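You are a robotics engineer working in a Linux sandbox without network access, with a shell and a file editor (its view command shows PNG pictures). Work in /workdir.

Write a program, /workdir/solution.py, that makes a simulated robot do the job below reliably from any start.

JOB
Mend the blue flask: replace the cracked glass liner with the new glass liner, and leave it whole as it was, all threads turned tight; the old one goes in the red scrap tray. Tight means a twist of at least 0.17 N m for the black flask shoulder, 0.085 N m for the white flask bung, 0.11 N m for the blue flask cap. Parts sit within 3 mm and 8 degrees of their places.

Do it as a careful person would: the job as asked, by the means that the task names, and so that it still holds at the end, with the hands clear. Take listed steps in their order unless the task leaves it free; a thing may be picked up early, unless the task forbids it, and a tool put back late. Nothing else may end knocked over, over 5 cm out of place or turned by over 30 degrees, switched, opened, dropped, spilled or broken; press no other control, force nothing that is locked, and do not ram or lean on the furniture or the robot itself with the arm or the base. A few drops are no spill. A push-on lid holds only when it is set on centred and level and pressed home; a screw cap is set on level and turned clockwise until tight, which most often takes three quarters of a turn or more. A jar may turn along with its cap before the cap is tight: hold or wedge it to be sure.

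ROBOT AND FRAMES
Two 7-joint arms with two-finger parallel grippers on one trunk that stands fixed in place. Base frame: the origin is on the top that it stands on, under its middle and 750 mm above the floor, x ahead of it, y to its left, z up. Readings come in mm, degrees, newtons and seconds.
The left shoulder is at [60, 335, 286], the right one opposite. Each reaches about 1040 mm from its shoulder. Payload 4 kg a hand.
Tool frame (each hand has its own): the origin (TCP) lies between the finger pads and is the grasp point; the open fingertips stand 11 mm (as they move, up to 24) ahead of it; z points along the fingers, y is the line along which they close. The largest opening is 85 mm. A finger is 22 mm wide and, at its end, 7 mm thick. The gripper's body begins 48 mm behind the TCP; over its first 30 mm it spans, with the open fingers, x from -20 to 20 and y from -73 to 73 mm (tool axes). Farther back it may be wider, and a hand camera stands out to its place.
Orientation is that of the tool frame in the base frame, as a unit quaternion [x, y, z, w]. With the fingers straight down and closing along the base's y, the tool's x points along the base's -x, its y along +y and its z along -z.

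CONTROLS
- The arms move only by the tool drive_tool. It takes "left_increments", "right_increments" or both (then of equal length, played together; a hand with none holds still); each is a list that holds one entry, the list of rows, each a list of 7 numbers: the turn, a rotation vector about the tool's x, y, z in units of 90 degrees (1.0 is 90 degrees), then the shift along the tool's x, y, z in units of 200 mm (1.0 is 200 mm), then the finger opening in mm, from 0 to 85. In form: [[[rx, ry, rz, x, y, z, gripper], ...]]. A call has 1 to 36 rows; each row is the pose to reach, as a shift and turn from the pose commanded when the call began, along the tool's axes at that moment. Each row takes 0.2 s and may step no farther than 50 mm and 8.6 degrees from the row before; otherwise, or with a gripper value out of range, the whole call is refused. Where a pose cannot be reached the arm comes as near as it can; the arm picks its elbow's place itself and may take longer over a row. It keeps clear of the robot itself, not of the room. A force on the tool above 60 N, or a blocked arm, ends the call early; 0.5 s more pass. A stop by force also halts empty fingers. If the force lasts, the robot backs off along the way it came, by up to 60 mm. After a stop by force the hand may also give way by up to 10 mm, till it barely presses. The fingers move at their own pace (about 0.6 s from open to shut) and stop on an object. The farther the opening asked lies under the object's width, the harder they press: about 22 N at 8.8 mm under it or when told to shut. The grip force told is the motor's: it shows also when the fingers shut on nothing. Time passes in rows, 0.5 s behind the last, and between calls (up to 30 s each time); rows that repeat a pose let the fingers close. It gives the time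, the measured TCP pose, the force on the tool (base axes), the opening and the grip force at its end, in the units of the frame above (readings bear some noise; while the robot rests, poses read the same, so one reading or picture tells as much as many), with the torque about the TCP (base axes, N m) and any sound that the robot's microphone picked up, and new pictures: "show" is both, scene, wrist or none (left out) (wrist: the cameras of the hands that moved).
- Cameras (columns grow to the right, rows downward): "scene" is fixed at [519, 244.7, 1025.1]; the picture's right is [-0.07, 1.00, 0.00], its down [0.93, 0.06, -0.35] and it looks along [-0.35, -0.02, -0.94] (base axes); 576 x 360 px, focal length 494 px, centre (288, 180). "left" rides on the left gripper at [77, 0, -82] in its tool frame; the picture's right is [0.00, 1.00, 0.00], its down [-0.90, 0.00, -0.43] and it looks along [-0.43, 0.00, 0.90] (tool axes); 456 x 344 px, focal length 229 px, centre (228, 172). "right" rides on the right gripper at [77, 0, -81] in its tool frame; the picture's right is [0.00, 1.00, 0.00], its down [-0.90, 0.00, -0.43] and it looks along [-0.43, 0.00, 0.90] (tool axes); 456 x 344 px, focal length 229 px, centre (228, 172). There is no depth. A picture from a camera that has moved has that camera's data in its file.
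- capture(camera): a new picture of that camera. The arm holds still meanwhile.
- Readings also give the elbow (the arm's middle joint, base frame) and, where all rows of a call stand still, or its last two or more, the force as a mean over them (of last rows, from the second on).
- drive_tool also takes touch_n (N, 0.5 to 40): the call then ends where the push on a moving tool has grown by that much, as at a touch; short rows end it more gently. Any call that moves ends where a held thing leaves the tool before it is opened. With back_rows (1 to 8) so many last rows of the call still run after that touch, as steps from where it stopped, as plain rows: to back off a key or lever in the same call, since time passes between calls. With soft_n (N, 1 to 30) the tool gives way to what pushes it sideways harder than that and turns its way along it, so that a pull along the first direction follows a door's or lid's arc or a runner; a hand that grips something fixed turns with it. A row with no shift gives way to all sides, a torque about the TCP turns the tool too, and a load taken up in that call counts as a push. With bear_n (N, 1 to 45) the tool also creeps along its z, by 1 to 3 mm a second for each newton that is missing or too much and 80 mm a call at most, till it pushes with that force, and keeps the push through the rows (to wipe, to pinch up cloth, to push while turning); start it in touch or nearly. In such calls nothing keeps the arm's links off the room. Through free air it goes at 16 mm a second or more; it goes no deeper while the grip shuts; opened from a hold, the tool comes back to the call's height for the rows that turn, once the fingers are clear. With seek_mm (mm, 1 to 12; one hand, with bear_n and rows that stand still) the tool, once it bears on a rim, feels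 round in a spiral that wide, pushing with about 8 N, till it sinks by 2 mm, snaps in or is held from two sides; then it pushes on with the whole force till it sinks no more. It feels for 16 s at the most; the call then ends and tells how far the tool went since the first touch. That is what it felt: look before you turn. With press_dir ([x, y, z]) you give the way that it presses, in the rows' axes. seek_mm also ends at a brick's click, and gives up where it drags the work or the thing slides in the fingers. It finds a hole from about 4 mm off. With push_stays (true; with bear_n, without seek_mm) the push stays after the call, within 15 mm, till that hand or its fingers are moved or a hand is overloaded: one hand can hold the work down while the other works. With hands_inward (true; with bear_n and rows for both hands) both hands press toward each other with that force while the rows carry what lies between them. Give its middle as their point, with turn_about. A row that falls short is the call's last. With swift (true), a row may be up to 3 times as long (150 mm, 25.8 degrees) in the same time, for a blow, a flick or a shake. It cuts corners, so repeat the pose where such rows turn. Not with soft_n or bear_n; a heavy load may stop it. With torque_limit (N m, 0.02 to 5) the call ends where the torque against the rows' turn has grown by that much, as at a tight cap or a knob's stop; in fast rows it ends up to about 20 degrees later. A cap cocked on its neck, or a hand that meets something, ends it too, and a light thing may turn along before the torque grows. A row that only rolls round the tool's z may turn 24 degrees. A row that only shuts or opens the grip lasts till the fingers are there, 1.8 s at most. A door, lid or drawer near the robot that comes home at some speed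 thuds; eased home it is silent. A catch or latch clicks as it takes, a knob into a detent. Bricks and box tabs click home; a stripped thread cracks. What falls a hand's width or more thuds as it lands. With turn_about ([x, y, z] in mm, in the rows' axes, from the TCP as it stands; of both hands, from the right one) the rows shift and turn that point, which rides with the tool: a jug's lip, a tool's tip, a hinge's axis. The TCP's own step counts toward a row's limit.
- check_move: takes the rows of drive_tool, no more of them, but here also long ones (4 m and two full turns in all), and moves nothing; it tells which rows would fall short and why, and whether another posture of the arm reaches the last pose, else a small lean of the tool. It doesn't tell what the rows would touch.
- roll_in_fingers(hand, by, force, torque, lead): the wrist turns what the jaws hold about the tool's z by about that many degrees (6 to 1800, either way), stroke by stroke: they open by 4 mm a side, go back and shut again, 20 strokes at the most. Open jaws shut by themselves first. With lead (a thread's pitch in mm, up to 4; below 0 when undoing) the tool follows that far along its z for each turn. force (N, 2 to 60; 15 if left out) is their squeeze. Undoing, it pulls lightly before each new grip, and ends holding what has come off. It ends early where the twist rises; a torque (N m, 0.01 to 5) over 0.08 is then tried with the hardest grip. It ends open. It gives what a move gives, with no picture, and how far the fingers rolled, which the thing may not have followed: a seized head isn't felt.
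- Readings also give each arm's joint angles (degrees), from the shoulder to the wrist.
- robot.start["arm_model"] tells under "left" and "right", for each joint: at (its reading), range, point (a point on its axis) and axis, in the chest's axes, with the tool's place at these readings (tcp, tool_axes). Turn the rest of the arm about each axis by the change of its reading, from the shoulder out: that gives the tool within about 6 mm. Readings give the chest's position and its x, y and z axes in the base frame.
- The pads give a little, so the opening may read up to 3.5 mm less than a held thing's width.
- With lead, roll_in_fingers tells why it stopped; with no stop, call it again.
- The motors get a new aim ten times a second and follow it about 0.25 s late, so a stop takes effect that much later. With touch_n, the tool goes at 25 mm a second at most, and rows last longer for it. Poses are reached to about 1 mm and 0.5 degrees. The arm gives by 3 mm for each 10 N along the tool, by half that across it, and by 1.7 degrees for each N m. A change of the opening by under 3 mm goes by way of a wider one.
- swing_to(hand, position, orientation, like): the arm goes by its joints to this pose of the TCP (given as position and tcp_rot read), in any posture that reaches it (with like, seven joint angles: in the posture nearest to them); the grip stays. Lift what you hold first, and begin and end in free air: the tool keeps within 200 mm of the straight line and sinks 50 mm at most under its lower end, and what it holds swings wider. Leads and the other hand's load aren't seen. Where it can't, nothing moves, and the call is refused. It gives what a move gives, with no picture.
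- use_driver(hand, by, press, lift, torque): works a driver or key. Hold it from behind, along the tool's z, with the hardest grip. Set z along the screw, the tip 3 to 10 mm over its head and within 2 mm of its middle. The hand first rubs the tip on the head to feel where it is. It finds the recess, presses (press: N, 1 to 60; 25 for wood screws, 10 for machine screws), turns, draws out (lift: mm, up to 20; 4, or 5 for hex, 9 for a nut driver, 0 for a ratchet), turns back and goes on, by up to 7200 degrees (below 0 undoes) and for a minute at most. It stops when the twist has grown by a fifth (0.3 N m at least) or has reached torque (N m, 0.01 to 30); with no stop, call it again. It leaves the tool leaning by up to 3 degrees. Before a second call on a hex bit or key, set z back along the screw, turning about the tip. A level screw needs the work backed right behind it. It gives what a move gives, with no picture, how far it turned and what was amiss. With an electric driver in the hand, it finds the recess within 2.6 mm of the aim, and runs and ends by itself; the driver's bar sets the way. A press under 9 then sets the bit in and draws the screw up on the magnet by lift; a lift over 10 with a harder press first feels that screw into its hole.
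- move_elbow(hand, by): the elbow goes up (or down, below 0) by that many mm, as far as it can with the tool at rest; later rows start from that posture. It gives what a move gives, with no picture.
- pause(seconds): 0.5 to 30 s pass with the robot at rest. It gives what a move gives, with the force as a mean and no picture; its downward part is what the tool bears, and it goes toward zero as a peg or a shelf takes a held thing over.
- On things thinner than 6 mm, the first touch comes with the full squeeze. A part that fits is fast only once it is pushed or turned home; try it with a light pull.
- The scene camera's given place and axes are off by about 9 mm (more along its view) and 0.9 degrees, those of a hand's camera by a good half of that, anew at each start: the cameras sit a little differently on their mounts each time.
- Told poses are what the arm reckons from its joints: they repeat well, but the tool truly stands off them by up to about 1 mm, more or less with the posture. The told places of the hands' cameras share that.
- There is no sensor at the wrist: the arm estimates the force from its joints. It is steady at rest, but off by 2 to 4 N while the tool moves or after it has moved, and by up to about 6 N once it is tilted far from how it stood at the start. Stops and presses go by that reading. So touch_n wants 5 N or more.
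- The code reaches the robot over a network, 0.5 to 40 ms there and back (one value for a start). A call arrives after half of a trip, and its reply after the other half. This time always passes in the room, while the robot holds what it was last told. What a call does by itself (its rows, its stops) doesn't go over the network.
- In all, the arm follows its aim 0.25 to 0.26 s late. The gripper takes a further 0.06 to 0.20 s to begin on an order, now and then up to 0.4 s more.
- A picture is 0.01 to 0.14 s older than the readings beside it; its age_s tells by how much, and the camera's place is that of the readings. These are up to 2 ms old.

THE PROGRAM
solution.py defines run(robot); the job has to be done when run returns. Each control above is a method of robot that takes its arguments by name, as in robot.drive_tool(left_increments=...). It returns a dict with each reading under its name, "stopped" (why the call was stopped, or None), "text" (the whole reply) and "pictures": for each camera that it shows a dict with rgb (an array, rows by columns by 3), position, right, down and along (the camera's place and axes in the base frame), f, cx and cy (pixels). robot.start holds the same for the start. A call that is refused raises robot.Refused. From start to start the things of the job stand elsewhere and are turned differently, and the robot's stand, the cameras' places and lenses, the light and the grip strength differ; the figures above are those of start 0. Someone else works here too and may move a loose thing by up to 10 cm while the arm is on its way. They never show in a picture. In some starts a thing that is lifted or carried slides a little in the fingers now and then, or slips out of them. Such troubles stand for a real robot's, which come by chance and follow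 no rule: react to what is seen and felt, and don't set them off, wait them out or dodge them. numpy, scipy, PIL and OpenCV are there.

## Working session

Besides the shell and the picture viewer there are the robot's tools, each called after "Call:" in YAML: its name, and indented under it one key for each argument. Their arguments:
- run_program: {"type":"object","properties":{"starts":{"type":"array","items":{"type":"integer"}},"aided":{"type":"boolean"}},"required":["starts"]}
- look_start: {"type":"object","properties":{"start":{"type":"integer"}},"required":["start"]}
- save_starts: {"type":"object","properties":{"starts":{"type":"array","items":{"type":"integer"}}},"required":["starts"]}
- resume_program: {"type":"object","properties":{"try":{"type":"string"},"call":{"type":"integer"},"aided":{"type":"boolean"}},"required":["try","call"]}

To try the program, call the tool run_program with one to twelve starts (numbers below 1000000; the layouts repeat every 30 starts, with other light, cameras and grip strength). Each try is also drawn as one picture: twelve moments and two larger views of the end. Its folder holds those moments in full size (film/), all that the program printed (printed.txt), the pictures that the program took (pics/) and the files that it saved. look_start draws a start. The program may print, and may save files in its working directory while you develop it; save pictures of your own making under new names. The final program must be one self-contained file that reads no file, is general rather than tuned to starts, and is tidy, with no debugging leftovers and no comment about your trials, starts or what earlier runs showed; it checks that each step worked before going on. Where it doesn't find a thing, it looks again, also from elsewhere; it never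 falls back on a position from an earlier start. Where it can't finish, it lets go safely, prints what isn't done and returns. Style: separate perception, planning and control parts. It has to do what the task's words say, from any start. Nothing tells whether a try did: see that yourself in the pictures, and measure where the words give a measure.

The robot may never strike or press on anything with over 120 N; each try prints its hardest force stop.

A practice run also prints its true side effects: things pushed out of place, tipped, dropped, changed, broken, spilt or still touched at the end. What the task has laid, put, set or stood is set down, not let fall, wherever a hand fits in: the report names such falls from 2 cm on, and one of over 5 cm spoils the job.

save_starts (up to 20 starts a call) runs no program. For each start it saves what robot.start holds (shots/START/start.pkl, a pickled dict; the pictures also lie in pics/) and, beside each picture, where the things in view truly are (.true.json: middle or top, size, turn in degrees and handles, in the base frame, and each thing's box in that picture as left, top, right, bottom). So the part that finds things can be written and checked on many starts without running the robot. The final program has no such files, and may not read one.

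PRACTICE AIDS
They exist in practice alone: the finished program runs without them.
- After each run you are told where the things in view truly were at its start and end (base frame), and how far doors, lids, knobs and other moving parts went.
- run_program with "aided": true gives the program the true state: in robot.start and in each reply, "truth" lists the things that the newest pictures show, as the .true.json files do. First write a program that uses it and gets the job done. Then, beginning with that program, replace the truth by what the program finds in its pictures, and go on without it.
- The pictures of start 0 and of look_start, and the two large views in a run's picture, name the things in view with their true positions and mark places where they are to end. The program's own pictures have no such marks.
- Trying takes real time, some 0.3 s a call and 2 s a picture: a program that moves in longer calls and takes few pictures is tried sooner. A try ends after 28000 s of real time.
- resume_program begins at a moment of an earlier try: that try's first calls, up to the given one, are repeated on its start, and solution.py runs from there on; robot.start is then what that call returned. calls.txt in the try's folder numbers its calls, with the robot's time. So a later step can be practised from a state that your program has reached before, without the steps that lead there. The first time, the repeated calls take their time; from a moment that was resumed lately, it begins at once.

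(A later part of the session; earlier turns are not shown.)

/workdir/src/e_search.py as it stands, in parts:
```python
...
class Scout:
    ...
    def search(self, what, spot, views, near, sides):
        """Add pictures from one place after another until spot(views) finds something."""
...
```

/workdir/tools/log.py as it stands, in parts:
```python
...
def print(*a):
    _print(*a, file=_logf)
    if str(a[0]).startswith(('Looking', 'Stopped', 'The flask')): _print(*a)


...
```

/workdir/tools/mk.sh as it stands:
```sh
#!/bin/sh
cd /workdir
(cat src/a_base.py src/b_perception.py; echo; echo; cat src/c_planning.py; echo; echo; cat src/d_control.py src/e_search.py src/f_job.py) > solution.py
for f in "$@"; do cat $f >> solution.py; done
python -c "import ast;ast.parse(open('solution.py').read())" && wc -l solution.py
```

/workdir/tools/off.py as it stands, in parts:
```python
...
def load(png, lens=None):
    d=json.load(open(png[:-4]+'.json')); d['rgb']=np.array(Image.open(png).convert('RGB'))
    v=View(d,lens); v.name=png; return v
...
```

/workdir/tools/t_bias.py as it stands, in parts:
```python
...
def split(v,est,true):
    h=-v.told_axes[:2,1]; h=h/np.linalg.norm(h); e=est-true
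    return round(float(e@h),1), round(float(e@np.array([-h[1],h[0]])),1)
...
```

```bash
cd /workdir; cat > tools/strip.py <<'P'
import re,sys,glob
for f in sorted(glob.glob(sys.argv[1])):
    try: L=[l for l in open(f) if l.startswith('#')]
    except: continue
    print(f)
    for i,l in enumerate(L):
        m=re.search(r"n=12 .*touch_n.*p=\[(.*?)\]",l)
        if m and abs(float(m[1].split(',')[2])-159.5)<1.5 and i+5<len(L):
            out=[]
            for k in L[i:i+7]:
                mm=re.search(r'\[(\d+\.\d)\].*p=\[(.*?)\] yaw=(\S+).*w=(\S+)',k)
                if mm:
                    p=[float(v) for v in mm[2].split(',')]; out.append(f"{p[2]:.1f}/{mm[4]}({p[0]:.1f},{p[1]:.1f})" if len(out) in (1,3) else f"{p[2]:.1f}/{mm[4]}")
            print('  ',' '.join(out))
P
python tools/strip.py 'runs/060*/log.txt'; ls exp; grep -n "" exp/lib.py | head -80
```

```text
runs/060_start30/log.txt
runs/060_start31/log.txt
   159.6/46.2 160.3/40.5(123.8,49.5) 178.6/40.5 190.5/37.1(123.8,50.1) 191.0/36.7 187.8/34.7 191.2/36.0
   159.8/45.6 160.8/40.5(122.5,50.7) 178.8/40.5 191.5/37.1(122.2,51.1) 191.1/35.7 186.7/36.7 191.1/36.7
   159.7/45.9 160.3/40.5(123.5,49.9) 178.3/40.5 191.1/36.7(123.3,50.7) 190.6/34.3 186.1/36.4 185.2/46.2
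   159.1/46.2 160.4/40.1(123.2,49.3) 178.2/40.1 190.8/37.1(123.3,50.3) 190.3/36.4 186.6/36.4 190.5/34.3
   159.7/45.9 160.9/40.1(122.7,50.6) 178.0/40.1 190.5/37.1(122.5,51.1) 191.1/34.0 186.3/36.4 190.3/35.4
   159.7/46.2 160.2/38.8(125.5,49.9) 178.1/38.8 190.7/35.4(125.2,50.5) 192.1/18.0 215.4/18.0 333.9/18.0
runs/060_start33/log.txt
   158.9/46.5 160.5/40.5(173.0,-200.5) 178.2/40.5 189.9/36.8(172.9,-200.3) 190.1/36.8 189.7/35.6 193.1/36.1
   159.7/45.5 160.5/40.0(173.6,-200.6) 178.4/40.0 191.1/37.3(172.8,-200.8) 192.0/18.9 214.9/18.9 75.7/18.9
runs/060_start38/log.txt
   159.5/46.4 159.8/40.3(174.2,650.5) 177.6/40.3 190.8/38.9(174.0,650.2) 192.8/6.1 214.7/6.1 75.5/6.1
runs/060_start39/log.txt
   159.6/45.9 160.2/40.0(175.1,-50.9) 178.6/40.0 190.7/37.2(175.5,-52.2) 191.9/18.5 215.4/18.5 76.0/18.5
runs/060_start42/log.txt
   159.4/46.2 160.2/39.2(174.8,47.8) 178.0/39.2 190.7/34.4(174.5,48.3) 191.7/18.1 215.1/18.1 75.7/18.1
runs/060_start43/log.txt
   158.7/46.4 160.3/40.3(173.7,-50.1) 177.7/40.3 190.9/37.1(172.9,-50.7) 190.5/37.6 187.0/36.8 186.9/46.1
   159.1/46.1 160.3/40.3(173.6,-50.3) 177.6/40.3 190.9/37.1(173.7,-50.7) 191.6/18.4 215.5/18.4 75.3/18.4
runs/060_start48/log.txt
   159.4/46.3 160.1/40.3(175.4,650.8) 177.9/40.3 191.0/37.7(175.7,650.9) 190.8/36.4 186.6/37.2 185.4/46.3
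   159.6/46.3 159.4/46.3(175.2,651.2) 160.1/40.3 178.0/40.3(175.3,650.8) 191.3/36.9 191.9/18.5 215.1/18.5
runs/060_start50/log.txt
runs/060_start58/log.txt
   159.6/46.0 160.3/40.6(175.2,-1.2) 178.5/40.6 191.1/36.3(175.2,-1.8) 190.7/35.9 185.6/36.7 185.5/45.6
   159.5/45.6 160.3/40.6(175.3,-1.7) 178.5/40.6 190.8/36.7(175.2,-2.1) 190.7/36.7 185.4/37.1 185.3/45.6
   159.5/45.6 160.2/40.6(175.3,-2.6) 178.4/40.6 190.6/36.3(175.8,-2.3) 190.8/36.3 185.6/36.7 185.4/46.4
   159.5/46.4 160.2/40.6(174.8,-1.9) 178.1/40.6 191.3/36.7(174.8,-2.4) 190.9/36.7 185.4/36.7 185.4/46.0
   159.5/45.6 160.3/40.6(175.0,-2.2) 178.2/40.6 190.7/36.3(174.8,-2.1) 191.0/34.7 185.5/34.3 185.2/46.4
   159.3/46.4 160.1/40.6(174.3,-1.9) 178.0/40.6 191.0/36.7(174.1,-1.9) 190.8/35.1 185.7/36.3 185.3/46.4
   159.5/46.4 160.3/40.2(174.3,-1.6) 177.8/40.2 190.5/36.3(174.1,-2.1) 191.1/36.3 185.3/36.7 185.2/46.8
   159.5/46.8 160.3/40.2(174.2,-2.1) 178.4/40.2 190.7/37.4(174.0,-2.1) 191.1/34.7 185.8/34.7 185.5/46.0
cur.py
e1.py
e10.py
e11.py
e12.py
e13.py
e14.py
e15.py
e16.py
e17.py
e18.py
e19.py
e2.py
e20.py
e3.py
e4.py
e5.py
e6.py
e7.py
e8.py
e9.py
lib.py
x1.py
1:_quiet = [False]
2:def mkhand(robot, side, opening):
3:    link = Link(robot); planner = Planner(robot.start if 'arm_model' in robot.start else ARM0)
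4:    hand = Hand(link, planner, side); hand.opening = opening
5:    return hand
6:def tr(hand, key):
7:    for t in hand.link.readings['truth']:
8:        if key in t['name']: return t
9:def to(hand, xy, z, step=5.0, **k):
10:    return hand.move([hand.pose._replace(point=at(xy, z))], step, **k)
11:def exact(hand, xy, z, tol=0.35):
12:    to(hand, xy, z, 20.0)
13:    for k in range(8):
14:        if distance(hand.point[:2], xy) < tol and abs(hand.point[2]-z) < 0.7: break
15:        hand.aim = hand.point, hand.aim[1]
16:        to(hand, xy, z)
17:    return k
18:def spiral(hand, xy, z0, z1, r, turns, per=8):
19:    n = int(turns*per)
20:    hand.move([hand.pose._replace(point=at(xy + r*min(1,(k+1)/3)*heading(360.0*k/per), z0+(z1-z0)*(k+1)/n)) for k in range(n)] + [hand.pose._replace(point=at(xy, z1))], 40.0)
21:PARK = Pose(np.array([216.5, 817.0, 25.0]), -58.0); OFF = 16.8
22:def green_off(hand, axis):
23:    hand.grip(46.0); to(hand, axis, 205.0, 20.0)
24:    to(hand, axis, 159.5, touch_n=7.0)
25:    hand.grip(34.5); to(hand, axis, 178.0, 10.0); hand.move([hand.pose._replace(point=at(axis, 191.0))]*2); hand.grip(SHUT)
26:    for z in (194.0, 197.0):
27:        if hand.reading('grip_width') > 30: print('RESULT again', z); hand.grip(34.5); to(hand, axis, z); hand.grip(SHUT)
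28:    if not hand.holds(BUFFER): print('RESULT not held'); return False
29:    hand.move([Pose(at(axis, 215.0), -110.0), Pose(at(PARK.point, 215.0), PARK.yaw), Pose(at(PARK.point, 40.0), PARK.yaw)])
30:    to(hand, PARK.point[:2], 28.0); hand.grip(50.0)
31:    return True
32:def green_wall(hand, axis, z=28.5):
33:    to(hand, PARK.point[:2], 45.0, 20.0); hand.grip(22.0); hand.look(); ring = np.array(tr(hand,'green')['centre'][:2])
34:    Y = hand.axes[:2, 1]
35:    to(hand, ring + OFF*Y, 45.0, 20.0); to(hand, ring + OFF*Y, z, touch_n=7.0); hand.grip(SHUT)
36:    hand.move([Pose(at(hand.pose.point, 215.0), PARK.yaw), Pose(at(axis, 215.0), -110.0)])
37:def st(hand, *keys):
38:    return ' '.join(f"{k}:{[int(v) for v in tr(hand,k)['centre']]}t{tr(hand,k)['tilt']}" if tr(hand,k) else k+':-' for k in keys).replace(', ', ',')
39:def green_inside(hand, axis, opening, z=28.5):
40:    hand.move([Pose(at(hand.pose.point, max(60.0, hand.pose.point[2])), hand.pose.yaw), Pose(at(PARK.point, max(60.0, hand.pose.point[2])), PARK.yaw), Pose(at(PARK.point, 45.0), PARK.yaw)])
41:    hand.grip(3.0); hand.look(); ring = np.array(tr(hand,'green')['centre'][:2])
42:    to(hand, ring, 40.0, 20.0); to(hand, ring, z, touch_n=7.0); hand.grip(opening); w = hand.reading('grip_width'), hand.point
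43:    hand.move([Pose(at(hand.pose.point, 215.0), PARK.yaw), Pose(at(axis, 215.0), -110.0)])
44:    return w
45:def green_park(hand, z=28.5):
46:    hand.move([Pose(at(hand.pose.point, 215.0), hand.pose.yaw), Pose(at(PARK.point, 215.0), PARK.yaw), Pose(at(PARK.point, 40.0), PARK.yaw)])
47:    to(hand, PARK.point[:2], z); hand.grip(3.0)
48:def uncock(hand, axis):
49:    g = tr(hand,'green'); d = np.array(g['centre'][:2]) - axis; d /= np.linalg.norm(d)
50:    yaw = -110 + (bearing(d) + 90 + 110 + 90) % 180 - 90
51:    hand.grip(22.0)
52:    hand.move([Pose(at(axis - 12*d, 210.0), yaw)]); s = to(hand, axis - 12*d, 190.8, 3.0, touch_n=6.0); hand.grip(SHUT); w = hand.reading('grip_width')
53:    to(hand, axis - 12*d, 215.0); hand.look(); print('RESULT uncock', d.round(2), s, w, st(hand,'green'))
54:    if tr(hand,'green')['centre'][2] < 180: return False
55:    hand.move([Pose(at(PARK.point - at(17*d,0), 215.0), yaw), Pose(at(PARK.point - at(17*d,0), 45.0), yaw)]); to(hand, hand.pose.point[:2], 27.0, touch_n=6.0); hand.grip(22.0)
56:    return True
57:def put_on(hand, axis):
58:    w = green_inside(hand, axis, 15.5, 29.0); hand.look()
59:    if tr(hand,'green')['centre'][2] < 100: print('RESULT not held', w); return False
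60:    for hop in [np.zeros(2)] + HOPS:
61:        xy = axis + 0.7*hop
62:        exact(hand, xy, 196.0, 0.5)
63:        s = to(hand, xy, 184.0, 2.0, touch_n=6.0); q = hand.point
64:        if q[2] < 191.0: break
65:        print('RESULT   hop', (q[:2]-axis).round(1), q[2])
66:        hand.pose = hand.pose._replace(point=at(xy, q[2]))
67:    hand.grip(9.0); to(hand, hand.point[:2], 210.0); hand.look()
68:    print('RESULT on', (q[:2]-axis).round(1), q[2], st(hand,'green','new'))
69:    return True
```

```bash
cd /workdir; ls -lt exp | head -12; for f in e12 e13 e14 e19 e20 x1; do echo "--- $f"; cat exp/$f.py | cut -c1-220; done; cat tools/mkexp.sh; cat tools/mkres.py
```

```text
total 100
-rw-r--r-- 1 agent agent 7354 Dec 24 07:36 cur.py
-rw-r--r-- 1 agent agent 3075 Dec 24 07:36 e20.py
-rw-r--r-- 1 agent agent 1478 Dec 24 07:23 e19.py
-rw-r--r-- 1 agent agent  582 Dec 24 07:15 e18.py
-rw-r--r-- 1 agent agent  442 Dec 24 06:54 x1.py
-rw-r--r-- 1 agent agent 1778 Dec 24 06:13 e17.py
-rw-r--r-- 1 agent agent 1387 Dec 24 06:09 e16.py
-rw-r--r-- 1 agent agent 4279 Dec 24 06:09 lib.py
-rw-r--r-- 1 agent agent 2116 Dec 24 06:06 e15.py
-rw-r--r-- 1 agent agent 1038 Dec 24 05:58 e14.py
-rw-r--r-- 1 agent agent 1017 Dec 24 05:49 e13.py
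--- e12
def run(robot):
    hand = mkhand(robot, 'left', 56.0); axis = np.array([175.2, 648.5])
    hand.pose = Pose(hand.point, PARK.yaw)
    for opening in (13.0, 14.5, 16.0):
        w = green_inside(hand, axis, opening); hand.look(); print('RESULT held', opening, w, hand.point, st(hand,'green'))
        if tr(hand,'green')['centre'][2] < 100: continue
        for dx, dy in [(0,0),(0.8,0),(0,0.8),(-0.8,0),(0,-0.8)]:
            xy = axis + (dx, dy)
            to(hand, xy, 197.0); p = hand.point
            s = to(hand, xy, 184.0, 2.0, touch_n=6.0); q = hand.point
            hand.look(); a = st(hand,'green','new')
            to(hand, hand.point[:2], 198.0); 
            print('RESULT hop', dx, dy, np.round(p[:2]-axis,1), np.round(q[:2]-axis,1), q[2], bool(s), a)
            if tr(hand,'green')['tilt'] > 4: break
        green_park(hand)
--- e13
def run(robot):
    hand = mkhand(robot, 'left', 56.0); axis = np.array([175.1, 648.4])
    hand.pose = Pose(hand.point, PARK.yaw)
    k = 0
    for opening, r, a0 in ((16.5, 1.5, 0), (16.5, 2.2, 30), (18.0, 1.5, 0), (18.0, 2.2, 30)):
        w = green_inside(hand, axis, opening); hand.look(); print('RESULT held', opening, w, hand.point, st(hand,'green'))
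        X, Y = hand.axes[:2, 0], hand.axes[:2, 1]
        for a in range(a0, 360, 60):
            xy = axis + r*(heading(a)[0]*X + heading(a)[1]*Y)
            to(hand, xy, 197.0); p = hand.point
            s = to(hand, xy, 184.0, 2.0, touch_n=6.0); q = hand.point
            hand.look(); info = st(hand,'green','new'); g = tr(hand,'green')
            to(hand, hand.point[:2], 198.0); 
            e = q[:2]-axis
            print('RESULT hop', r, a, 'xy', np.round([e@X, e@Y],1), q[2], bool(s), info)
            if g['tilt'] > 4 or g['centre'][2] > q[2] - 22:
                green_park(hand); green_inside(hand, axis, opening)
        green_park(hand)
--- e14
def run(robot):
    hand = mkhand(robot, 'left', 56.0); axis = np.array([175.1, 648.4])
    hand.pose = Pose(hand.point, PARK.yaw)
    for r, a in ((0,0),(1.0,0),(1.0,90),(1.3,180),(1.3,270),(1.6,45),(1.6,225),(2.0,90),(2.0,0),(2.0,270),(2.0,180)):
        w = green_inside(hand, axis, 15.5, 29.0); hand.look(); held = st(hand,'green')
        if tr(hand,'green')['centre'][2] < 100: print('RESULT not held', w); continue
        X, Y = hand.axes[:2, 0], hand.axes[:2, 1]
        xy = axis + r*(heading(a)[0]*X + heading(a)[1]*Y)
        to(hand, xy, 197.0); 
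        s = to(hand, xy, 184.0, 2.0, touch_n=6.0); q = hand.point
        hand.look(); info = st(hand,'green'); e = q[:2]-axis
        hand.grip(9.0); to(hand, hand.point[:2], 210.0); hand.look(); g = tr(hand,'green')
        print('RESULT', w[0], w[1][2], held, 'xy', np.round([e@X, e@Y],1), q[2], info, '->', st(hand,'green','new'))
        if g['centre'][2] > 150 and g['tilt'] > 15:
            if not uncock(hand, axis): break
        elif not green_off(hand, axis): break
--- e19
def run(robot):
    hand = mkhand(robot, 'right', 0.0)
    hand.pose = Pose(hand.point, hand.yaw)
    axis = np.array([172.4, -50.5]); rng = np.random.default_rng(1)
    P = lambda xy, z: hand.pose._replace(point=at(xy, z))
    def down():
        s = hand.move([P(axis, 179.0)], 2.0, touch_n=6.0); z = hand.point[2]
        return z
    def A():
        n = 30
        hand.move([P(axis + 3.5*(1-k/n)*heading(45.0*k), 186.0) for k in range(n+1)] + [P(axis,186.0)]*2)
        return down()
    def B():
        to(hand, axis, 229.0, 10.0); hand.go(P(axis, 229.0), 0.7)
        s = hand.move([P(axis, 179.0)], 3.0, touch_n=6.0); return hand.point[2]
    def C():
        n = 24
        to(hand, axis, 183.0)
        hand.move([P(axis + 1.5*min(1,(n-k)/4)*heading(45.0*k), max(179.0, 183.0-k*0.5)) for k in range(n+1)]+[P(axis,179.0)]*2)
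        return hand.point[2]
    def D():
        to(hand, axis, 183.0)
        y = hand.pose.yaw
        hand.move([P(axis, 179.0), P(axis,179.0)._replace(yaw=y+24), P(axis,179.0)._replace(yaw=y)]+[P(axis,179.0)._replace(yaw=y)]*2)
        return hand.point[2]
    def N():
        hand.go(P(axis, 186.0), 0.7); return down()
    for k in range(6):
        for f in (N, A, B, C, D):
            hand.move([P(hand.point[:2], 187.0), P(axis + 3.0*heading(rng.uniform(0,360)), 187.0)]*1 , 5.0)
            z = f(); print('RESULT', f.__name__, z, hand.point[:2]-axis, hand.reading('wrist_force'))
            hand.take_reading()
    hand.look()
--- e20
def run(robot):
    job = Job(robot); job.scout.find_parking = lambda *a: None
    job.prepare()
    for h in job.scout.hands.values():
        h.rest(); r = h.arm.rest(); want = h.arm.elbow(at(r.point, r.point[2]+WRIST_TO_TCP))
        print('RESULT rest', h.side, h.reading('joint angles'), h.reading('elbow'), want.round())
        h.link.call('swing_to', hand=h.side, position=list(map(float, r.point)), orientation=list(map(float, Rotation.from_matrix(attitude(r.yaw)).as_quat())), like=[-45,-5,0,85,0,100,0])
        print('RESULT rest', h.side, h.reading('joint angles'), h.reading('elbow'), h.point); h.take_reading()
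    hand = job.scout.hand(job.turner)
    hand.grip(TOP.opening)
    job.over_flask(hand, TOP, yaw=job.stroke()[0])
    job.reach_down(hand, CAP_GRIP + THREAD_RISE)
    job.unscrew(hand)
    job.regrip(hand, sum(job.stroke()) / 2, CAP_GRIP + THREAD_RISE)
    hand.take(TOP)
    axis = job.axis(hand); rng = np.random.default_rng(int(axis[0]*10))
    yaw = hand.pose.yaw
    P = lambda xy, z, dy=0.0: Pose(at(xy, z), yaw + dy)
    def torque():
        hand.stay(3); return np.array(hand.reading('wrist_torque')), np.array(hand.reading('wrist_force'))
    def down(xy):
        hand.move([P(xy, 179.5)], 3.0, touch_n=6.0); return hand.point[2]
    def twist(xy):
        hand.move([P(xy, 179.0), P(xy,179.0,24), P(xy,179.0), P(xy,179.0)]); return xy
    def guided(xy):
        hand.move([P(xy, 179.0)]*2); t1, f1 = torque()
        if hand.point[2] < 180.3: print('RESULT   by push'); return xy
        hand.move([P(xy, 185.0)]*2); t0, f0 = torque()
        t, f = t1-t0, f1-f0; r = np.array([-t[1], t[0]])*1000/max(f[2],1)
        print('RESULT   arm', r.round(), f.round(1))
        xy = xy + 0.8*r/np.linalg.norm(r); hand.go(P(xy,185.0), 0.6); down(xy); return xy
    def reopen(xy):
        hand.grip(70.0); hand.grip(SHUT); hand.move([P(xy, 185.0)]*2); down(xy); return xy
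    def hop(xy):
        hand.go(P(xy + 0.7*heading(rng.uniform(0,360)), 185.0), 0.7); down(hand.pose.point[:2]); return xy
    tactics = [twist, guided, reopen, hop]; n = int(axis[0]) % 4; c0 = job.link.calls_left
    while c0 - job.link.calls_left < 170:
        low = hand.point[2] < 178.6
        if low:
            hand.take_reading(); hand.twist(40.0, 5.0)
        xy = axis + 0.8*heading(rng.uniform(0,360))
        hand.move([P(hand.point[:2], 187.0, 40.0*low), P(hand.point[:2], 187.0), P(axis + 2.5*heading(rng.uniform(0,360)), 187.0), P(axis, 200.0), P(xy, 215.0), P(xy, 215.0)], 8.0)
        if low:
            hand.look(); print('RESULT lifted', st(hand, 'case'))
            if tr(hand,'case') and tr(hand,'case')['centre'][2] > 75: return
        hand.settle(0.7)
        z = down(xy); print('RESULT first', z, (hand.point[:2]-axis).round(1))
        if z < 180.3: continue
        for m in range(4):
            f = tactics[n % 4]; n += 1
            for k in range(3):
                xy = f(xy); z = hand.point[2]; print('RESULT  ', f.__name__, k, z, (hand.point[:2]-axis).round(1))
                if z < 180.3: break
            if z < 180.3: break
--- x1

def _refit_top(self):
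    hand, _ = self.carrier(TOP)
    self.fetch(hand, TOP); print('RESULT offset', hand.offset, self.axis(hand)); hand.look()
    hand.go(self.on_axis(hand, 200.0), 0.7); hand.look()
    print('RESULT', hand.lower(169.0, 3.0, 181.5)); hand.look()
    self.link.look('scene')
    s = hand.stay(7, bear_n=10.0, seek_mm=5.0); print('RESULT seek', s, hand.point); hand.look()
    raise SystemExit
Job.refit_top = _refit_top
#!/bin/sh
# mkexp.sh expfile start : solution = src + log + arm model + experiment
cd /workdir
tools/mk.sh tools/log.py >/dev/null
python - "$2" >> solution.py <<'P'
import pickle,sys
s=pickle.load(open(f'/workdir/shots/{int(sys.argv[1])%30}/start.pkl','rb'))
import numpy as np
def pl(o):
    if isinstance(o,dict): return {k:pl(v) for k,v in o.items()}
    if isinstance(o,(list,tuple,np.ndarray)): return [pl(v) for v in o]
    return o.item() if hasattr(o,'item') else o
print('ARM0 =',pl({'arm_model':s['arm_model'],'chest position':s['chest position']}))
P
cat $1 >> solution.py
"""mkres.py RUN START STEP : solution that goes on from a saved step; prints the call to resume from"""
import sys,pickle,base64,zlib,subprocess
run,start,k=sys.argv[1:4]
raw=open(f'/workdir/runs/{run}_start{start}/state{k}.pkl','rb').read()
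subprocess.run(['/workdir/tools/mk.sh','tools/log.py'])
open('/workdir/solution.py','a').write(f'''
import base64 as _b, zlib as _z
_st = _pk.loads(_z.decompress(_b.b64decode({base64.b64encode(zlib.compress(raw))!r})))
FIRST = {k}; _n[0] = _st['call']
_init = Job.__init__
def _resumed(job, robot):
    _init(job, robot)
    job.planner.things = {{n: [Post(*p) for p in g] for n, g in _st['things'].items()}}
    job.planner.clutter = _st['clutter'].astype(float); job.scout.flask_axis = _st['axis']; vars(job).update(_st['job'])
    job.scout.map_clutter = lambda: None; job.scout.overview = [None]
    for s, d in _st['hands'].items():
        h = job.scout.hands[s]; h.lens.error, h.opening, h.at_rest, h.aim, h.pose = d['err'], d['opening'], d['at_rest'], d['aim'], Pose(*d['pose'])
Job.__init__ = _resumed
''' + (open(sys.argv[4]).read() if len(sys.argv)>4 else ''))
print('resume at call', pickle.loads(raw)['call'])
```

```bash
cd /workdir; for r in runs/03[0-9]_start8 runs/04[0-9]_start8 runs/05[0-4]_start8; do echo "== $r $(grep -c RESULT $r/printed.txt)"; grep -h "RESULT" $r/printed.txt | head -3 | cut -c1-200; done
```

```text
== runs/033_start8 0
== runs/034_start8 0
== runs/035_start8 0
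== runs/036_start8 0
== runs/037_start8 0
== runs/038_start8 4
RESULT drop 0 0 2 held [175.0, 649.0, 179.0] [175.0, 650.0, 91.0] -> [175.0, 650.0, 143.0] 0
RESULT spiral 0 0 3 held [176.0, 649.0, 178.0] [175.0, 650.0, 91.0] -> [175.0, 650.0, 143.0] 0
RESULT spiral 1.5 0 7 held [176.0, 649.0, 178.0] [176.0, 650.0, 91.0] -> [175.0, 652.0, 163.0] 26
== runs/039_start8 1
RESULT 38.5 0 0 held [176.0, 653.0, 167.0] 21 [175.0, 649.0, 91.0] spiral [177.0, 653.0, 163.0] 31 -> [176.0, 653.0, 163.0] 31
== runs/040_start8 7
RESULT 35 34.0 1.1 34.9 [216.0, 817.0, 5.0] 0 [40.0, 40.0, 9.0]
RESULT 36 36.3 0.7 35.9 [216.0, 818.0, 5.0] 0 [40.0, 40.0, 9.0]
RESULT 37 37.6 0.4 37.2 [216.0, 818.0, 5.0] 0 [40.0, 40.0, 9.0]
== runs/041_start8 1
RESULT spiral 0 0 held [175.0, 649.0, 174.0] 1 [175.0, 649.0, 91.0] spiral [175.0, 651.0, 171.0] 1 -> [175.0, 650.0, 160.0] 15
== runs/042_start8 20
RESULT hop 0 0 [-0.1 -0.3] [ 0.9 -0.1] 192.3 True [-1.5, 1.5, 2.6] [-0.23, -0.19, 0.18]
RESULT hop 0.7 0 [ 0.5 -0.7] [ 1.1 -0.5] 192.5 True [-2.1, 0.8, 2.5] [-0.18, -0.29, 0.08]
RESULT hop -0.7 0 [-1.7 -0. ] [-1.7 -0. ] 190.5 False [-1.2, 2.4, 2.5] [-0.41, 0.0, 0.23]
== runs/043_start8 4
RESULT 0 0 dip [177.0, 650.0, 169.0] 3 [-1.2, 1.2, 5.3] push [171.0, 651.0, 168.0] 3 [173.0, 650.0, 92.0] 1 [-0.9, 0.8, 1.0] -> [175.0, 649.0, 143.0] 0
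RESULT 1.2 0 dip [177.0, 651.0, 169.0] 4 [-0.9, 2.0, 4.3] push [172.0, 653.0, 170.0] 4 [173.0, 651.0, 92.0] 1 [1.3, 1.5, 3.7] -> [175.0, 650.0, 143.0] 0
RESULT -1.2 0 dip [177.0, 647.0, 170.0] 4 [0.4, 1.2, 3.4] push [171.0, 649.0, 169.0] 4 [174.0, 650.0, 91.0] 1 [-0.2, 0.8, 0.9] -> [174.0, 650.0, 143.0] 0
== runs/044_start8 3
RESULT 0 1.5 dip [179.0, 649.0, 169.0] 4 [-1.4, 1.0, 4.7] push [173.0, 650.0, 170.0] 5 [172.0, 650.0, 92.0] 2 [-1.1, 0.5, 3.3] -> [176.0, 649.0, 143.0] 0
RESULT 0 -1.5 dip [174.0, 649.0, 168.0] 5 [-1.0, 1.0, 2.1] push [169.0, 651.0, 169.0] 4 [172.0, 650.0, 92.0] 2 [0.9, 1.5, 2.2] -> [176.0, 650.0, 143.0] 0
RESULT 1.5 1.5 dip [179.0, 651.0, 170.0] 7 [0.0, 1.7, -0.1] push [173.0, 653.0, 170.0] 7 [174.0, 651.0, 91.0] 1 [0.0, 0.9, 1.4] -> [175.0, 650.0, 160.0] 12
== runs/045_start8 25
RESULT hop 0 0 [-0.3  0.3] [0.4 1.1] 172.2 True [-1.6, 0.2, 0.8] [[175.0, 651.0, 153.0, 0], [175.0, 650.0, 164.0, 3], [176.0, 650.0, 91.0, 0]]
RESULT hop 0.8 16.0 [0.2 0.7] [0.6 0.1] 172.2 True [-0.9, 1.7, 2.4] [[175.0, 650.0, 153.0, 1], [175.0, 650.0, 164.0, 0], [176.0, 649.0, 91.0, 0]]
RESULT hop 0.8 76.0 [ 0.1 -0.1] [0.2 0.8] 172.1 True [-0.7, 1.0, 2.1] [[175.0, 651.0, 153.0, 0], [175.0, 650.0, 165.0, 7], [176.0, 650.0, 91.0, 0]]
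== runs/046_start8 0
== runs/048_start8 0
== runs/049_start8 9
RESULT held 13.0 (12.8, array([216.3, 818.7,  28.7])) [176.1 648.5 214.9] green:[215,818,5]t0
RESULT held 14.5 (13.7, array([214.6, 818.7,  28.7])) [175.9 648.5 215.1] green:[176,649,191]t0
RESULT hop 0 0 [0.7 0.3] [0.9 1.1] 189.9 True green:[176,650,166]t7 new:[175,649,91]t0
== runs/050_start8 28
RESULT held 16.5 (16.4, array([216. , 818.4,  29.1])) [176.2 648.5 215.5] green:[176,649,192]t2
RESULT hop 1.5 0 xy [2.8 0.6] 192.3 True green:[176,651,169]t5 new:[175,649,91]t0
RESULT hop 1.5 60 xy [0.3 0.9] 191.4 True green:[176,649,168]t3 new:[175,649,91]t0
== runs/051_start8 11
RESULT 14.1 29.2 green:[176,649,192]t1 xy [1.4 0.3] 190.7 green:[176,650,166]t7 -> green:[175,649,160]t8 new:[175,649,91]t0
RESULT 15.1 28.9 green:[175,648,191]t1 xy [1.3 0.5] 190.0 green:[175,649,166]t0 -> green:[176,650,143]t0 new:[176,649,91]t0
RESULT again 194.0
== runs/052_start8 4
RESULT on [-0.4 -0.2] 190.0 green:[175,649,143]t0 new:[175,649,91]t0
RESULT off 36.5 0 0 w39.3 | 178 w39.3 green:[175,648,162]t0 new:[175,649,91]t0 | 184 w37.6 green:[175,648,166]t0 new:[175,649,91]t0 | 191* w37.6 green:[175,648,168]t1 new:[175,649,91]t1 | 198 w36.8 gr
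RESULT off 36.5 0 0 w39.9 | 178* w39.9 green:[172,640,164]t53 new:[174,649,91]t0 | 184 w39.9 green:[172,640,169]t53 new:[174,649,91]t0 | 191 w38.0 green:[172,640,174]t52 new:[174,649,91]t0 | 198* w39.
== runs/053_start8 2
RESULT on [0. 0.] 190.0 green:[175,649,143]t0 new:[175,649,91]t0
RESULT off 34.5 0 0 w39.7 | 201.0 w38.0 green:[175,648,182]t1 new:[174,649,105]t1 | w0.0 green:[175,649,164]t18 new:[175,650,91]t0
== runs/054_start8 11
RESULT on [-0.1 -0.4] 189.9 green:[175,649,143]t0 new:[175,649,91]t0
RESULT off 34.5 0 0 1 40.3 [175.1 648.8 160. ]
RESULT    162 10  w40.3 g12.4 green:[175,649,162]t10 new:[175,649,91]t0 case:[175,649,69]t0
```

```bash
cd /workdir; for r in 052 053 054; do echo "== $r"; grep -h "RESULT" runs/${r}_start8/printed.txt | cut -c1-420; done; for f in e15 e16 e17; do echo "--- $f"; cat exp/$f.py | cut -c1-220; done; grep -h RESULT runs/040_start8/printed.txt
```

```text
== 052
RESULT on [-0.4 -0.2] 190.0 green:[175,649,143]t0 new:[175,649,91]t0
RESULT off 36.5 0 0 w39.3 | 178 w39.3 green:[175,648,162]t0 new:[175,649,91]t0 | 184 w37.6 green:[175,648,166]t0 new:[175,649,91]t0 | 191* w37.6 green:[175,648,168]t1 new:[175,649,91]t1 | 198 w36.8 green:[176,646,164]t30 new:[175,650,91]t0
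RESULT off 36.5 0 0 w39.9 | 178* w39.9 green:[172,640,164]t53 new:[174,649,91]t0 | 184 w39.9 green:[172,640,169]t53 new:[174,649,91]t0 | 191 w38.0 green:[172,640,174]t52 new:[174,649,91]t0 | 198* w39.3 green:[172,640,172]t52 new:[174,649,91]t0
RESULT off 36.5 0 0 w39.3 | 178* w39.3 green:[171,639,161]t55 new:[175,649,91]t0 | 184 w39.3 green:[171,639,168]t55 new:[175,649,91]t0 | 191 w38.0 green:[172,639,174]t55 new:[175,649,91]t0 | 198 w35.3 green:[172,639,173]t55 new:[175,649,91]t0
== 053
RESULT on [0. 0.] 190.0 green:[175,649,143]t0 new:[175,649,91]t0
RESULT off 34.5 0 0 w39.7 | 201.0 w38.0 green:[175,648,182]t1 new:[174,649,105]t1 | w0.0 green:[175,649,164]t18 new:[175,650,91]t0
== 054
RESULT on [-0.1 -0.4] 189.9 green:[175,649,143]t0 new:[175,649,91]t0
RESULT off 34.5 0 0 1 40.3 [175.1 648.8 160. ]
RESULT    162 10  w40.3 g12.4 green:[175,649,162]t10 new:[175,649,91]t0 case:[175,649,69]t0
RESULT    164 15  w40.3 g12.5 green:[176,650,164]t15 new:[175,649,91]t0 case:[175,649,69]t0
RESULT    165.5 20  w40.3 g12.4 green:[176,651,165]t20 new:[175,649,91]t0 case:[175,649,69]t0
RESULT    168 22  w40.3 g12.2 green:[176,651,168]t22 new:[175,649,91]t0 case:[175,649,69]t0
RESULT    171 22  w39.7 g11.2 green:[176,651,171]t22 new:[175,649,91]t0 case:[175,649,69]t0
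RESULT    174 22 * w39.9 g11.9 green:[178,655,165]t47 new:[175,649,91]t0 case:[175,649,69]t0
RESULT    178 22  w40.3 g11.9 green:[178,657,169]t47 new:[175,649,91]t0 case:[175,649,69]t0
RESULT    186 22 * w34.4 g0.0 green:[179,656,162]t50 new:[175,649,91]t0 case:[175,649,69]t0
RESULT    w0.0 green:[178,656,162]t50 new:[174,649,91]t0
--- e15
def put_on(hand, axis):
    w = green_inside(hand, axis, 15.5, 29.0); hand.look()
    if tr(hand,'green')['centre'][2] < 100: print('RESULT not held', w); return False
    for hop in [np.zeros(2)] + HOPS:
        xy = axis + 0.7*hop
        exact(hand, xy, 196.0, 0.5)
        s = to(hand, xy, 184.0, 2.0, touch_n=6.0); q = hand.point
        if q[2] < 191.0: break
        print('RESULT   hop', (q[:2]-axis).round(1), q[2])
        hand.pose = hand.pose._replace(point=at(xy, q[2]))
    hand.grip(9.0); to(hand, hand.point[:2], 210.0); hand.look()
    print('RESULT on', (q[:2]-axis).round(1), q[2], st(hand,'green','new'))
    return True
def run(robot):
    hand = mkhand(robot, 'left', 56.0); axis = np.array([175.3, 648.6])
    hand.pose = Pose(hand.point, PARK.yaw)
    for w, r, a in ((36.5,0,0),(36.5,1.8,0),(36.5,1.8,90),(37.5,0,0),(37.5,1.8,180),(37.5,1.8,270),(34.5,1.8,0),(34.5,1.8,90)):
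        if not put_on(hand, axis): continue
        g = tr(hand,'green')
        if g['centre'][2] > 150 and g['tilt'] > 15:
            if not uncock(hand, axis): break
            continue
        X, Y = hand.axes[:2, 0], hand.axes[:2, 1]
        for tries in range(3):
            xy = axis + (r if not tries else 0)*(heading(a)[0]*X + heading(a)[1]*Y)
            hand.grip(46.0); to(hand, xy, 205.0, 20.0); to(hand, xy, 159.5, touch_n=7.0); hand.grip(w if not tries else 34.5)
            out = [f"w{hand.reading('grip_width')}"]
            for z in (178.0, 184.0, 191.0, 198.0):
                s = to(hand, xy, z, 6.0)
                if s: to(hand, xy, z, 6.0)
                hand.look(); out.append(f"{z:.0f}{'*' if s else ''} w{hand.reading('grip_width')} {st(hand,'green','new')}")
            print('RESULT off', w, r, a, ' | '.join(out))
            g = tr(hand,'green')
            if g['centre'][2] > 174 and tr(hand,'new')['centre'][2] < 93: break
            to(hand, xy, 180.0)
        else: return
        hand.move([Pose(at(axis, 215.0), -110.0), Pose(at(PARK.point, 215.0), PARK.yaw), Pose(at(PARK.point, 40.0), PARK.yaw)])
        to(hand, PARK.point[:2], 22.0, touch_n=6.0); hand.grip(50.0)
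--- e16

def run(robot):
    hand = mkhand(robot, 'left', 56.0); axis = np.array([175.3, 648.6])
    hand.pose = Pose(hand.point, PARK.yaw)
    for w, r, a in ((34.5,0,0),(34.5,1.8,0),(34.5,1.8,90),(33,1.8,180),(33,1.8,270),(36,0,0),(0,0,0),(34.5,2.5,180),(34.5,2.5,45),(36,1.8,0)):
        if not put_on(hand, axis): continue
        g = tr(hand,'green')
        if g['centre'][2] > 150 and g['tilt'] > 15:
            if not uncock(hand, axis): break
            continue
        X, Y = hand.axes[:2, 0], hand.axes[:2, 1]
        xy = axis + r*(heading(a)[0]*X + heading(a)[1]*Y)
        hand.grip(46.0); to(hand, xy, 205.0, 20.0); to(hand, xy, 159.5, touch_n=7.0); hand.grip(w)
        out = [f"w{hand.reading('grip_width')}"]
        to(hand, xy, 166.0)
        s = hand.move([hand.pose._replace(point=at(xy, 201.0))]*2)
        hand.look(); out.append(f"{hand.point[2]}{'*' if s else ''} w{hand.reading('grip_width')} {st(hand,'green','new')}")
        hand.grip(SHUT)
        hand.look(); out.append(f"w{hand.reading('grip_width')} {st(hand,'green','new')}")
        print('RESULT off', w, r, a, ' | '.join(out))
        if not hand.holds(BUFFER): return
        hand.move([Pose(at(axis, 215.0), -110.0), Pose(at(PARK.point, 215.0), PARK.yaw), Pose(at(PARK.point, 40.0), PARK.yaw)])
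        to(hand, PARK.point[:2], 20.0, touch_n=6.0); print('RESULT park', hand.point[2]); hand.grip(50.0)
--- e17
def leaning(hand, xy, z, lean, shift):
    yaw = hand.pose.yaw
    c = at(xy - np.sign(lean)*shift*heading(yaw), z)
    return Pose(c - 16.5*attitude(yaw, lean)[:, 2], yaw, lean)
def run(robot):
    hand = mkhand(robot, 'left', 56.0); axis = np.array([175.3, 648.6])
    hand.pose = Pose(hand.point, PARK.yaw)
    for w, r, a, sg in ((34.5,0,0,1),(34.5,0,0,-1),(34.5,1.5,0,1),(34.5,1.5,180,1),(34.5,1.5,90,1)):
        if not put_on(hand, axis): continue
        g = tr(hand,'green')
        if g['centre'][2] > 150 and g['tilt'] > 15:
            if not uncock(hand, axis): break
            continue
        X, Y = hand.axes[:2, 0], hand.axes[:2, 1]
        xy = axis + r*(heading(a)[0]*X + heading(a)[1]*Y)
        hand.grip(46.0); to(hand, xy, 205.0, 20.0); to(hand, xy, 159.5, touch_n=7.0); hand.grip(w)
        print('RESULT off', w, r, a, sg, hand.reading('grip_width'), hand.point)
        to(hand, xy, 175.0, 8.0)
        for z, lean, shift in ((162, 10, 0), (164, 15, 1), (165.5, 20, 1.8), (168, 22, 2.3), (171, 22, 2.5), (174, 22, 3), (178, 22, 4), (186, 22, 4)):
            p = leaning(hand, xy, z, sg*lean, shift)
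            s = hand.move([p]); 
            if s: hand.move([p])
            hand.look(); print(f"RESULT    {z} {lean} {'*' if s else ''} w{hand.reading('grip_width')} g{hand.reading('grasp_force')} {st(hand,'green','new','case')}")
        hand.grip(SHUT)
        hand.move([Pose(at(axis, 215.0), -110.0)])
        hand.look(); print(f"RESULT    w{hand.reading('grip_width')} {st(hand,'green','new')}")
        if not hand.holds(BUFFER): return
        hand.move([Pose(at(PARK.point, 215.0), PARK.yaw), Pose(at(PARK.point, 40.0), PARK.yaw)])
        to(hand, PARK.point[:2], 18.0, touch_n=6.0); print('RESULT park', hand.point[2]); hand.grip(50.0)
RESULT 35 34.0 1.1 34.9 [216.0, 817.0, 5.0] 0 [40.0, 40.0, 9.0]
RESULT 36 36.3 0.7 35.9 [216.0, 818.0, 5.0] 0 [40.0, 40.0, 9.0]
RESULT 37 37.6 0.4 37.2 [216.0, 818.0, 5.0] 0 [40.0, 40.0, 9.0]
RESULT 38 38.4 0.7 38.0 [216.0, 819.0, 5.0] 0 [40.0, 40.0, 9.0]
RESULT 38.5 39.3 0.5 38.9 [215.0, 818.0, 5.0] 0 [40.0, 40.0, 9.0]
RESULT 39 39.7 1.2 39.7 [216.0, 819.0, 14.0] 0 [40.0, 40.0, 9.0]
RESULT 39.5 39.9 0.6 39.3 [215.0, 819.0, 5.0] 0 [40.0, 40.0, 9.0]
```

```bash
cd /workdir; tail -32 runs/040_start8/solution.py | cut -c1-200; grep -v "^#.*look" runs/040_start8/printed.txt | cut -c1-170 | head -40; tail -25 runs/039_start8/solution.py | cut -c1-200
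```

```text
Link.call = logged
ARM0 = {'arm_model': {'left': {'at': [-70.39, 4.57, 21.91, 77.39, -1.72, 98.35, -87.8], 'range': [[-175.0, 175.0], [-126.0, 126.0], [-175.0, 175.0], [2.0, 145.0], [-175.0, 175.0], [-117.0, 117.0], [-1
_quiet = [False]
def mkhand(robot, side, opening):
    link = Link(robot); planner = Planner(robot.start if 'arm_model' in robot.start else ARM0)
    hand = Hand(link, planner, side); hand.opening = opening
    return hand
def tr(hand, key):
    for t in hand.link.readings['truth']:
        if key in t['name']: return t
def to(hand, xy, z, step=5.0, **k):
    return hand.move([hand.pose._replace(point=at(xy, z))], step, **k)
def exact(hand, xy, z, tol=0.35):
    to(hand, xy, z, 20.0)
    for k in range(8):
        if distance(hand.point[:2], xy) < tol and abs(hand.point[2]-z) < 0.7: break
        hand.aim = hand.point, hand.aim[1]
        to(hand, xy, z)
    return k
def spiral(hand, xy, z0, z1, r, turns, per=8):
    n = int(turns*per)
    hand.move([hand.pose._replace(point=at(xy + r*min(1,(k+1)/3)*heading(360.0*k/per), z0+(z1-z0)*(k+1)/n)) for k in range(n)] + [hand.pose._replace(point=at(xy, z1))], 40.0)
def run(robot):
    hand = mkhand(robot, 'left', 56.0)
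    xy = hand.pose.point[:2] + (-0.3, 1.5)
    for o in (35, 36, 37, 38, 38.5, 39, 39.5):
        to(hand, xy, 22.5); hand.grip(o)
        w, f = hand.reading('grip_width'), hand.reading('grasp_force')
        to(hand, xy, 34.0); hand.stay(5); hand.look()
        g = tr(hand, 'green'); print('RESULT', o, w, f, hand.reading('grip_width'), g['centre'], g['tilt'], g['size'])
        if g['centre'][2] > 8: to(hand, xy, 23.5)
        hand.grip(56.0)
#1 [271.3] l n=1  p=[216.3, 817.6, 22.9] yaw=-58 tilt=0.3 F=[-1.2, 1.1, 2.0] w=56.5  
#2 [272.4] l n=1  p=[216.5, 817.7, 22.9] yaw=-58 tilt=0.3 F=[-1.2, 1.6, 2.3] w=34.0  
#3 [274.0] l n=3  p=[215.9, 817.8, 34.1] yaw=-58 tilt=0.4 F=[0.4, 1.5, -0.2] w=38.0  
#4 [275.5] l n=5  p=[215.9, 817.8, 34.0] yaw=-58 tilt=0.4 F=[-0.1, 1.7, 0.0] w=34.9  
RESULT 35 34.0 1.1 34.9 [216.0, 817.0, 5.0] 0 [40.0, 40.0, 9.0]
#6 [276.7] l n=1  p=[215.9, 817.8, 34.0] yaw=-58 tilt=0.4 F=[0.1, 1.6, -0.1] w=56.1  
#7 [277.8] l n=3  p=[216.4, 818.2, 22.7] yaw=-58 tilt=0.4 F=[-1.9, 3.1, 1.7] w=56.1  
#8 [278.7] l n=1  p=[216.5, 818.3, 23.0] yaw=-58 tilt=0.4 F=[-0.8, 1.8, 2.8] w=36.3  
#9 [279.8] l n=3  p=[216.1, 818.0, 34.4] yaw=-58 tilt=0.4 F=[-1.7, 1.3, 0.2] w=36.3  
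#10 [281.3] l n=5  p=[216.2, 818.0, 34.2] yaw=-58 tilt=0.4 F=[-1.7, 1.9, -0.1] w=35.9  
RESULT 36 36.3 0.7 35.9 [216.0, 818.0, 5.0] 0 [40.0, 40.0, 9.0]
#12 [282.3] l n=1  p=[216.1, 818.0, 34.1] yaw=-58 tilt=0.4 F=[-1.4, 2.3, 0.2] w=56.1  
#13 [283.4] l n=3  p=[215.9, 817.8, 22.7] yaw=-58 tilt=0.2 F=[-1.2, 2.4, 2.6] w=56.1  
#14 [284.5] l n=1  p=[216.0, 817.8, 22.9] yaw=-58 tilt=0.2 F=[-1.5, 1.4, 2.5] w=37.6  
#15 [285.6] l n=3  p=[216.0, 818.4, 34.0] yaw=-58 tilt=0.2 F=[-0.6, 1.3, 0.8] w=37.6  
#16 [287.1] l n=5  p=[216.1, 818.3, 33.7] yaw=-58 tilt=0.2 F=[-1.2, 2.1, 1.2] w=37.2  
RESULT 37 37.6 0.4 37.2 [216.0, 818.0, 5.0] 0 [40.0, 40.0, 9.0]
#18 [288.3] l n=1  p=[216.0, 818.0, 33.8] yaw=-58 tilt=0.2 F=[-0.9, 0.4, 1.5] w=56.1  
#19 [289.4] l n=3  p=[216.0, 817.5, 22.1] yaw=-58 tilt=0.3 F=[-2.7, 1.9, 2.0] w=56.1  
#20 [290.5] l n=1  p=[216.6, 818.5, 23.3] yaw=-58 tilt=0.2 F=[-1.4, 3.3, 1.7] w=38.4  
#21 [291.6] l n=3  p=[216.3, 818.1, 34.8] yaw=-58 tilt=0.3 F=[-0.5, 1.9, 0.2] w=38.4  
#22 [293.1] l n=5  p=[216.3, 818.1, 34.5] yaw=-58 tilt=0.3 F=[-1.2, 0.8, -0.1] w=38.0  
RESULT 38 38.4 0.7 38.0 [216.0, 819.0, 5.0] 0 [40.0, 40.0, 9.0]
#24 [294.3] l n=1  p=[216.3, 818.1, 34.4] yaw=-58 tilt=0.3 F=[-1.1, 0.8, 0.5] w=56.1  
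#25 [295.4] l n=3  p=[216.1, 817.3, 22.8] yaw=-58 tilt=0.3 F=[-1.4, 0.5, 1.6] w=56.1  
#26 [296.5] l n=1  p=[216.4, 817.7, 22.9] yaw=-58 tilt=0.3 F=[-0.5, 1.7, 1.3] w=39.3  
#27 [297.6] l n=3  p=[216.4, 818.4, 34.0] yaw=-58 tilt=0.3 F=[-2.5, 0.9, 0.1] w=39.7  
#28 [299.1] l n=5  p=[216.0, 817.8, 34.2] yaw=-58 tilt=0.3 F=[-2.2, 0.7, 1.7] w=38.9  
RESULT 38.5 39.3 0.5 38.9 [215.0, 818.0, 5.0] 0 [40.0, 40.0, 9.0]
#30 [300.3] l n=1  p=[216.0, 817.8, 34.2] yaw=-58 tilt=0.3 F=[-2.2, 0.8, 1.5] w=56.1  
#31 [301.4] l n=3  p=[216.5, 818.4, 22.8] yaw=-58 tilt=0.3 F=[-0.4, 1.1, 3.2] w=56.1  
#32 [302.3] l n=1  p=[216.4, 818.1, 22.6] yaw=-58 tilt=0.3 F=[-1.5, 1.7, 2.8] w=39.7  
#33 [303.4] l n=3  p=[216.4, 818.4, 34.8] yaw=-58 tilt=0.3 F=[-2.0, 2.9, 1.4] w=39.7  
#34 [304.9] l n=5  p=[216.3, 818.3, 34.5] yaw=-58 tilt=0.2 F=[-2.2, 2.0, 1.4] w=39.7  
RESULT 39 39.7 1.2 39.7 [216.0, 819.0, 14.0] 0 [40.0, 40.0, 9.0]
#36 [306.2] l n=3  p=[216.4, 817.8, 23.9] yaw=-58 tilt=0.3 F=[0.3, 1.6, 3.2] w=39.3  
#37 [307.1] l n=1  p=[216.3, 817.6, 23.6] yaw=-58 tilt=0.3 F=[-0.7, 0.9, 2.5] w=56.5  
#38 [307.8] l n=1  p=[216.2, 817.5, 22.6] yaw=-58 tilt=0.3 F=[-1.6, 1.1, 2.5] w=56.5  
#39 [308.8] l n=1  p=[216.2, 817.5, 22.6] yaw=-58 tilt=0.3 F=[-1.2, 1.2, 2.3] w=39.9  
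#40 [309.9] l n=3  p=[216.2, 817.5, 34.4] yaw=-58 tilt=0.3 F=[-0.8, 2.4, -0.5] w=39.7  
        hand.aim = hand.point, hand.aim[1]
        to(hand, xy, z)
    return k
def spiral(hand, xy, z0, z1, r, turns, per=8):
    n = int(turns*per)
    hand.move([hand.pose._replace(point=at(xy + r*min(1,(k+1)/3)*heading(360.0*k/per), z0+(z1-z0)*(k+1)/n)) for k in range(n)] + [hand.pose._replace(point=at(xy, z1))], 40.0)
def run(robot):
    hand = mkhand(robot, 'left', 56.0)
    park = hand.pose; axis = np.array([175.0, 649.3])
    for op, dx, dy in [(38.5,0,0),(38.5,1.5,0),(38.5,-1.5,0),(38.5,0,1.5),(38.5,2.5,0),(38.5,0,-2.5),(38.0,1.5,1.5),(37.0,-1.5,1.5),(39.0,-1.5,-1.5)]:
        to(hand, park.point[:2], 23.5); hand.grip(SHUT)
        hand.move([Pose(at(park.point, 215.0), park.yaw), Pose(at(axis, 215.0), -110.0)])
        X, Y = hand.axes[:2, 0], hand.axes[:2, 1]
        xy = axis + dx*X + dy*Y
        to(hand, xy, 192.0, 20.0)
        hand.grip(op); hand.look(); g, l = tr(hand, 'green'), tr(hand, 'new')
        spiral(hand, xy, 190.0, 182.0, 2.0, 4); hand.look(); g2 = tr(hand, 'green')
        hand.grip(46.0); to(hand, axis, 205.0, 20.0); hand.look()
        print('RESULT', op, dx, dy, 'held', g['centre'], g['tilt'], l['centre'], 'spiral', g2['centre'], g2['tilt'], '->', tr(hand, 'green')['centre'], tr(hand, 'green')['tilt'])
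        if tr(hand, 'green')['centre'][2] > 150: break
        to(hand, axis, 159.5, touch_n=7.0)
        hand.grip(34.5); to(hand, axis, 178.0, 10.0); hand.move([hand.pose._replace(point=at(axis, 191.0))]*2); hand.grip(SHUT)
        if not hand.holds(BUFFER): print('RESULT not held'); break
        hand.move([Pose(at(axis, 215.0), -110.0), Pose(at(park.point, 215.0), park.yaw), Pose(at(park.point, 40.0), park.yaw)])
        to(hand, park.point[:2], 28.0); hand.grip(50.0)
```

```bash
cd /workdir; cat tools/kin.py | head -60; python - <<'P'
import pickle,numpy as np
st=pickle.load(open('shots/0/start.pkl','rb'))
for s in ('left','right'):
    m=st['arm_model'][s]
    for k,v in m.items(): print(s,k,np.round(v,2).tolist())
st=pickle.load(open('runs/060_start58/state3.pkl','rb')); print(st['things'], st['job'], st['call'])
P
```

```text
import numpy as np, math
from scipy.spatial.transform import Rotation as Rot
class Chain:
    def __init__(s, start, hand):
        m = start['arm_model'][hand]
        s.origin = np.array(start['chest position'], float)
        s.at = np.array(m['at'], float); s.range = np.array(m['range'], float)
        s.point = np.array(m['point'], float) + s.origin
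        s.axis = np.array(m['axis'], float); s.axis /= np.linalg.norm(s.axis, axis=1)[:, None]
        s.tcp = np.array(m['tcp'], float) + s.origin
        s.tool = np.array(m['tool_axes'], float).T
    def fk(s, q):
        R = np.eye(3); t = np.zeros(3); P = []; A = []
        for i in range(7):
            P.append(R @ s.point[i] + t); A.append(R @ s.axis[i])
            Ri = Rot.from_rotvec(s.axis[i]*math.radians(q[i]-s.at[i])).as_matrix()
            t = t + R @ (s.point[i] - Ri @ s.point[i]); R = R @ Ri
        return R @ s.tcp + t, R @ s.tool, np.array(P), np.array(A)
left at [-1.21, 22.85, 42.51, 75.1, -15.2, 87.72, -138.01]
left range [[-175.0, 175.0], [-126.0, 126.0], [-175.0, 175.0], [2.0, 145.0], [-175.0, 175.0], [-117.0, 117.0], [-175.0, 175.0]]
left point [[60.0, 330.0, -128.3], [59.9, 335.4, 0.0], [141.4, 343.5, 193.9], [227.2, 340.6, 386.1], [386.0, 475.4, 376.1], [464.8, 546.1, 371.9], [464.8, 546.0, 204.5]]
left axis [[0.0, 0.0, -1.0], [-0.02, 1.0, 0.0], [0.39, 0.01, 0.92], [-0.64, 0.72, 0.26], [0.74, 0.67, -0.04], [-0.67, 0.74, 0.0], [-0.0, 0.0, -1.0]]Traceback (most recent call last):
  File "<stdin>", line 5, in <module>
    return _wrapfunc(a, 'round', decimals=decimals, out=out)
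    return _wrapit(obj, method, *args, **kwds)
    result = getattr(arr, method)(*args, **kwds)
numpy._core._exceptions._UFuncOutputCastingError: Cannot cast ufunc 'multiply' output from dtype('float64') to dtype('bool') with casting rule 'same_kind'
```

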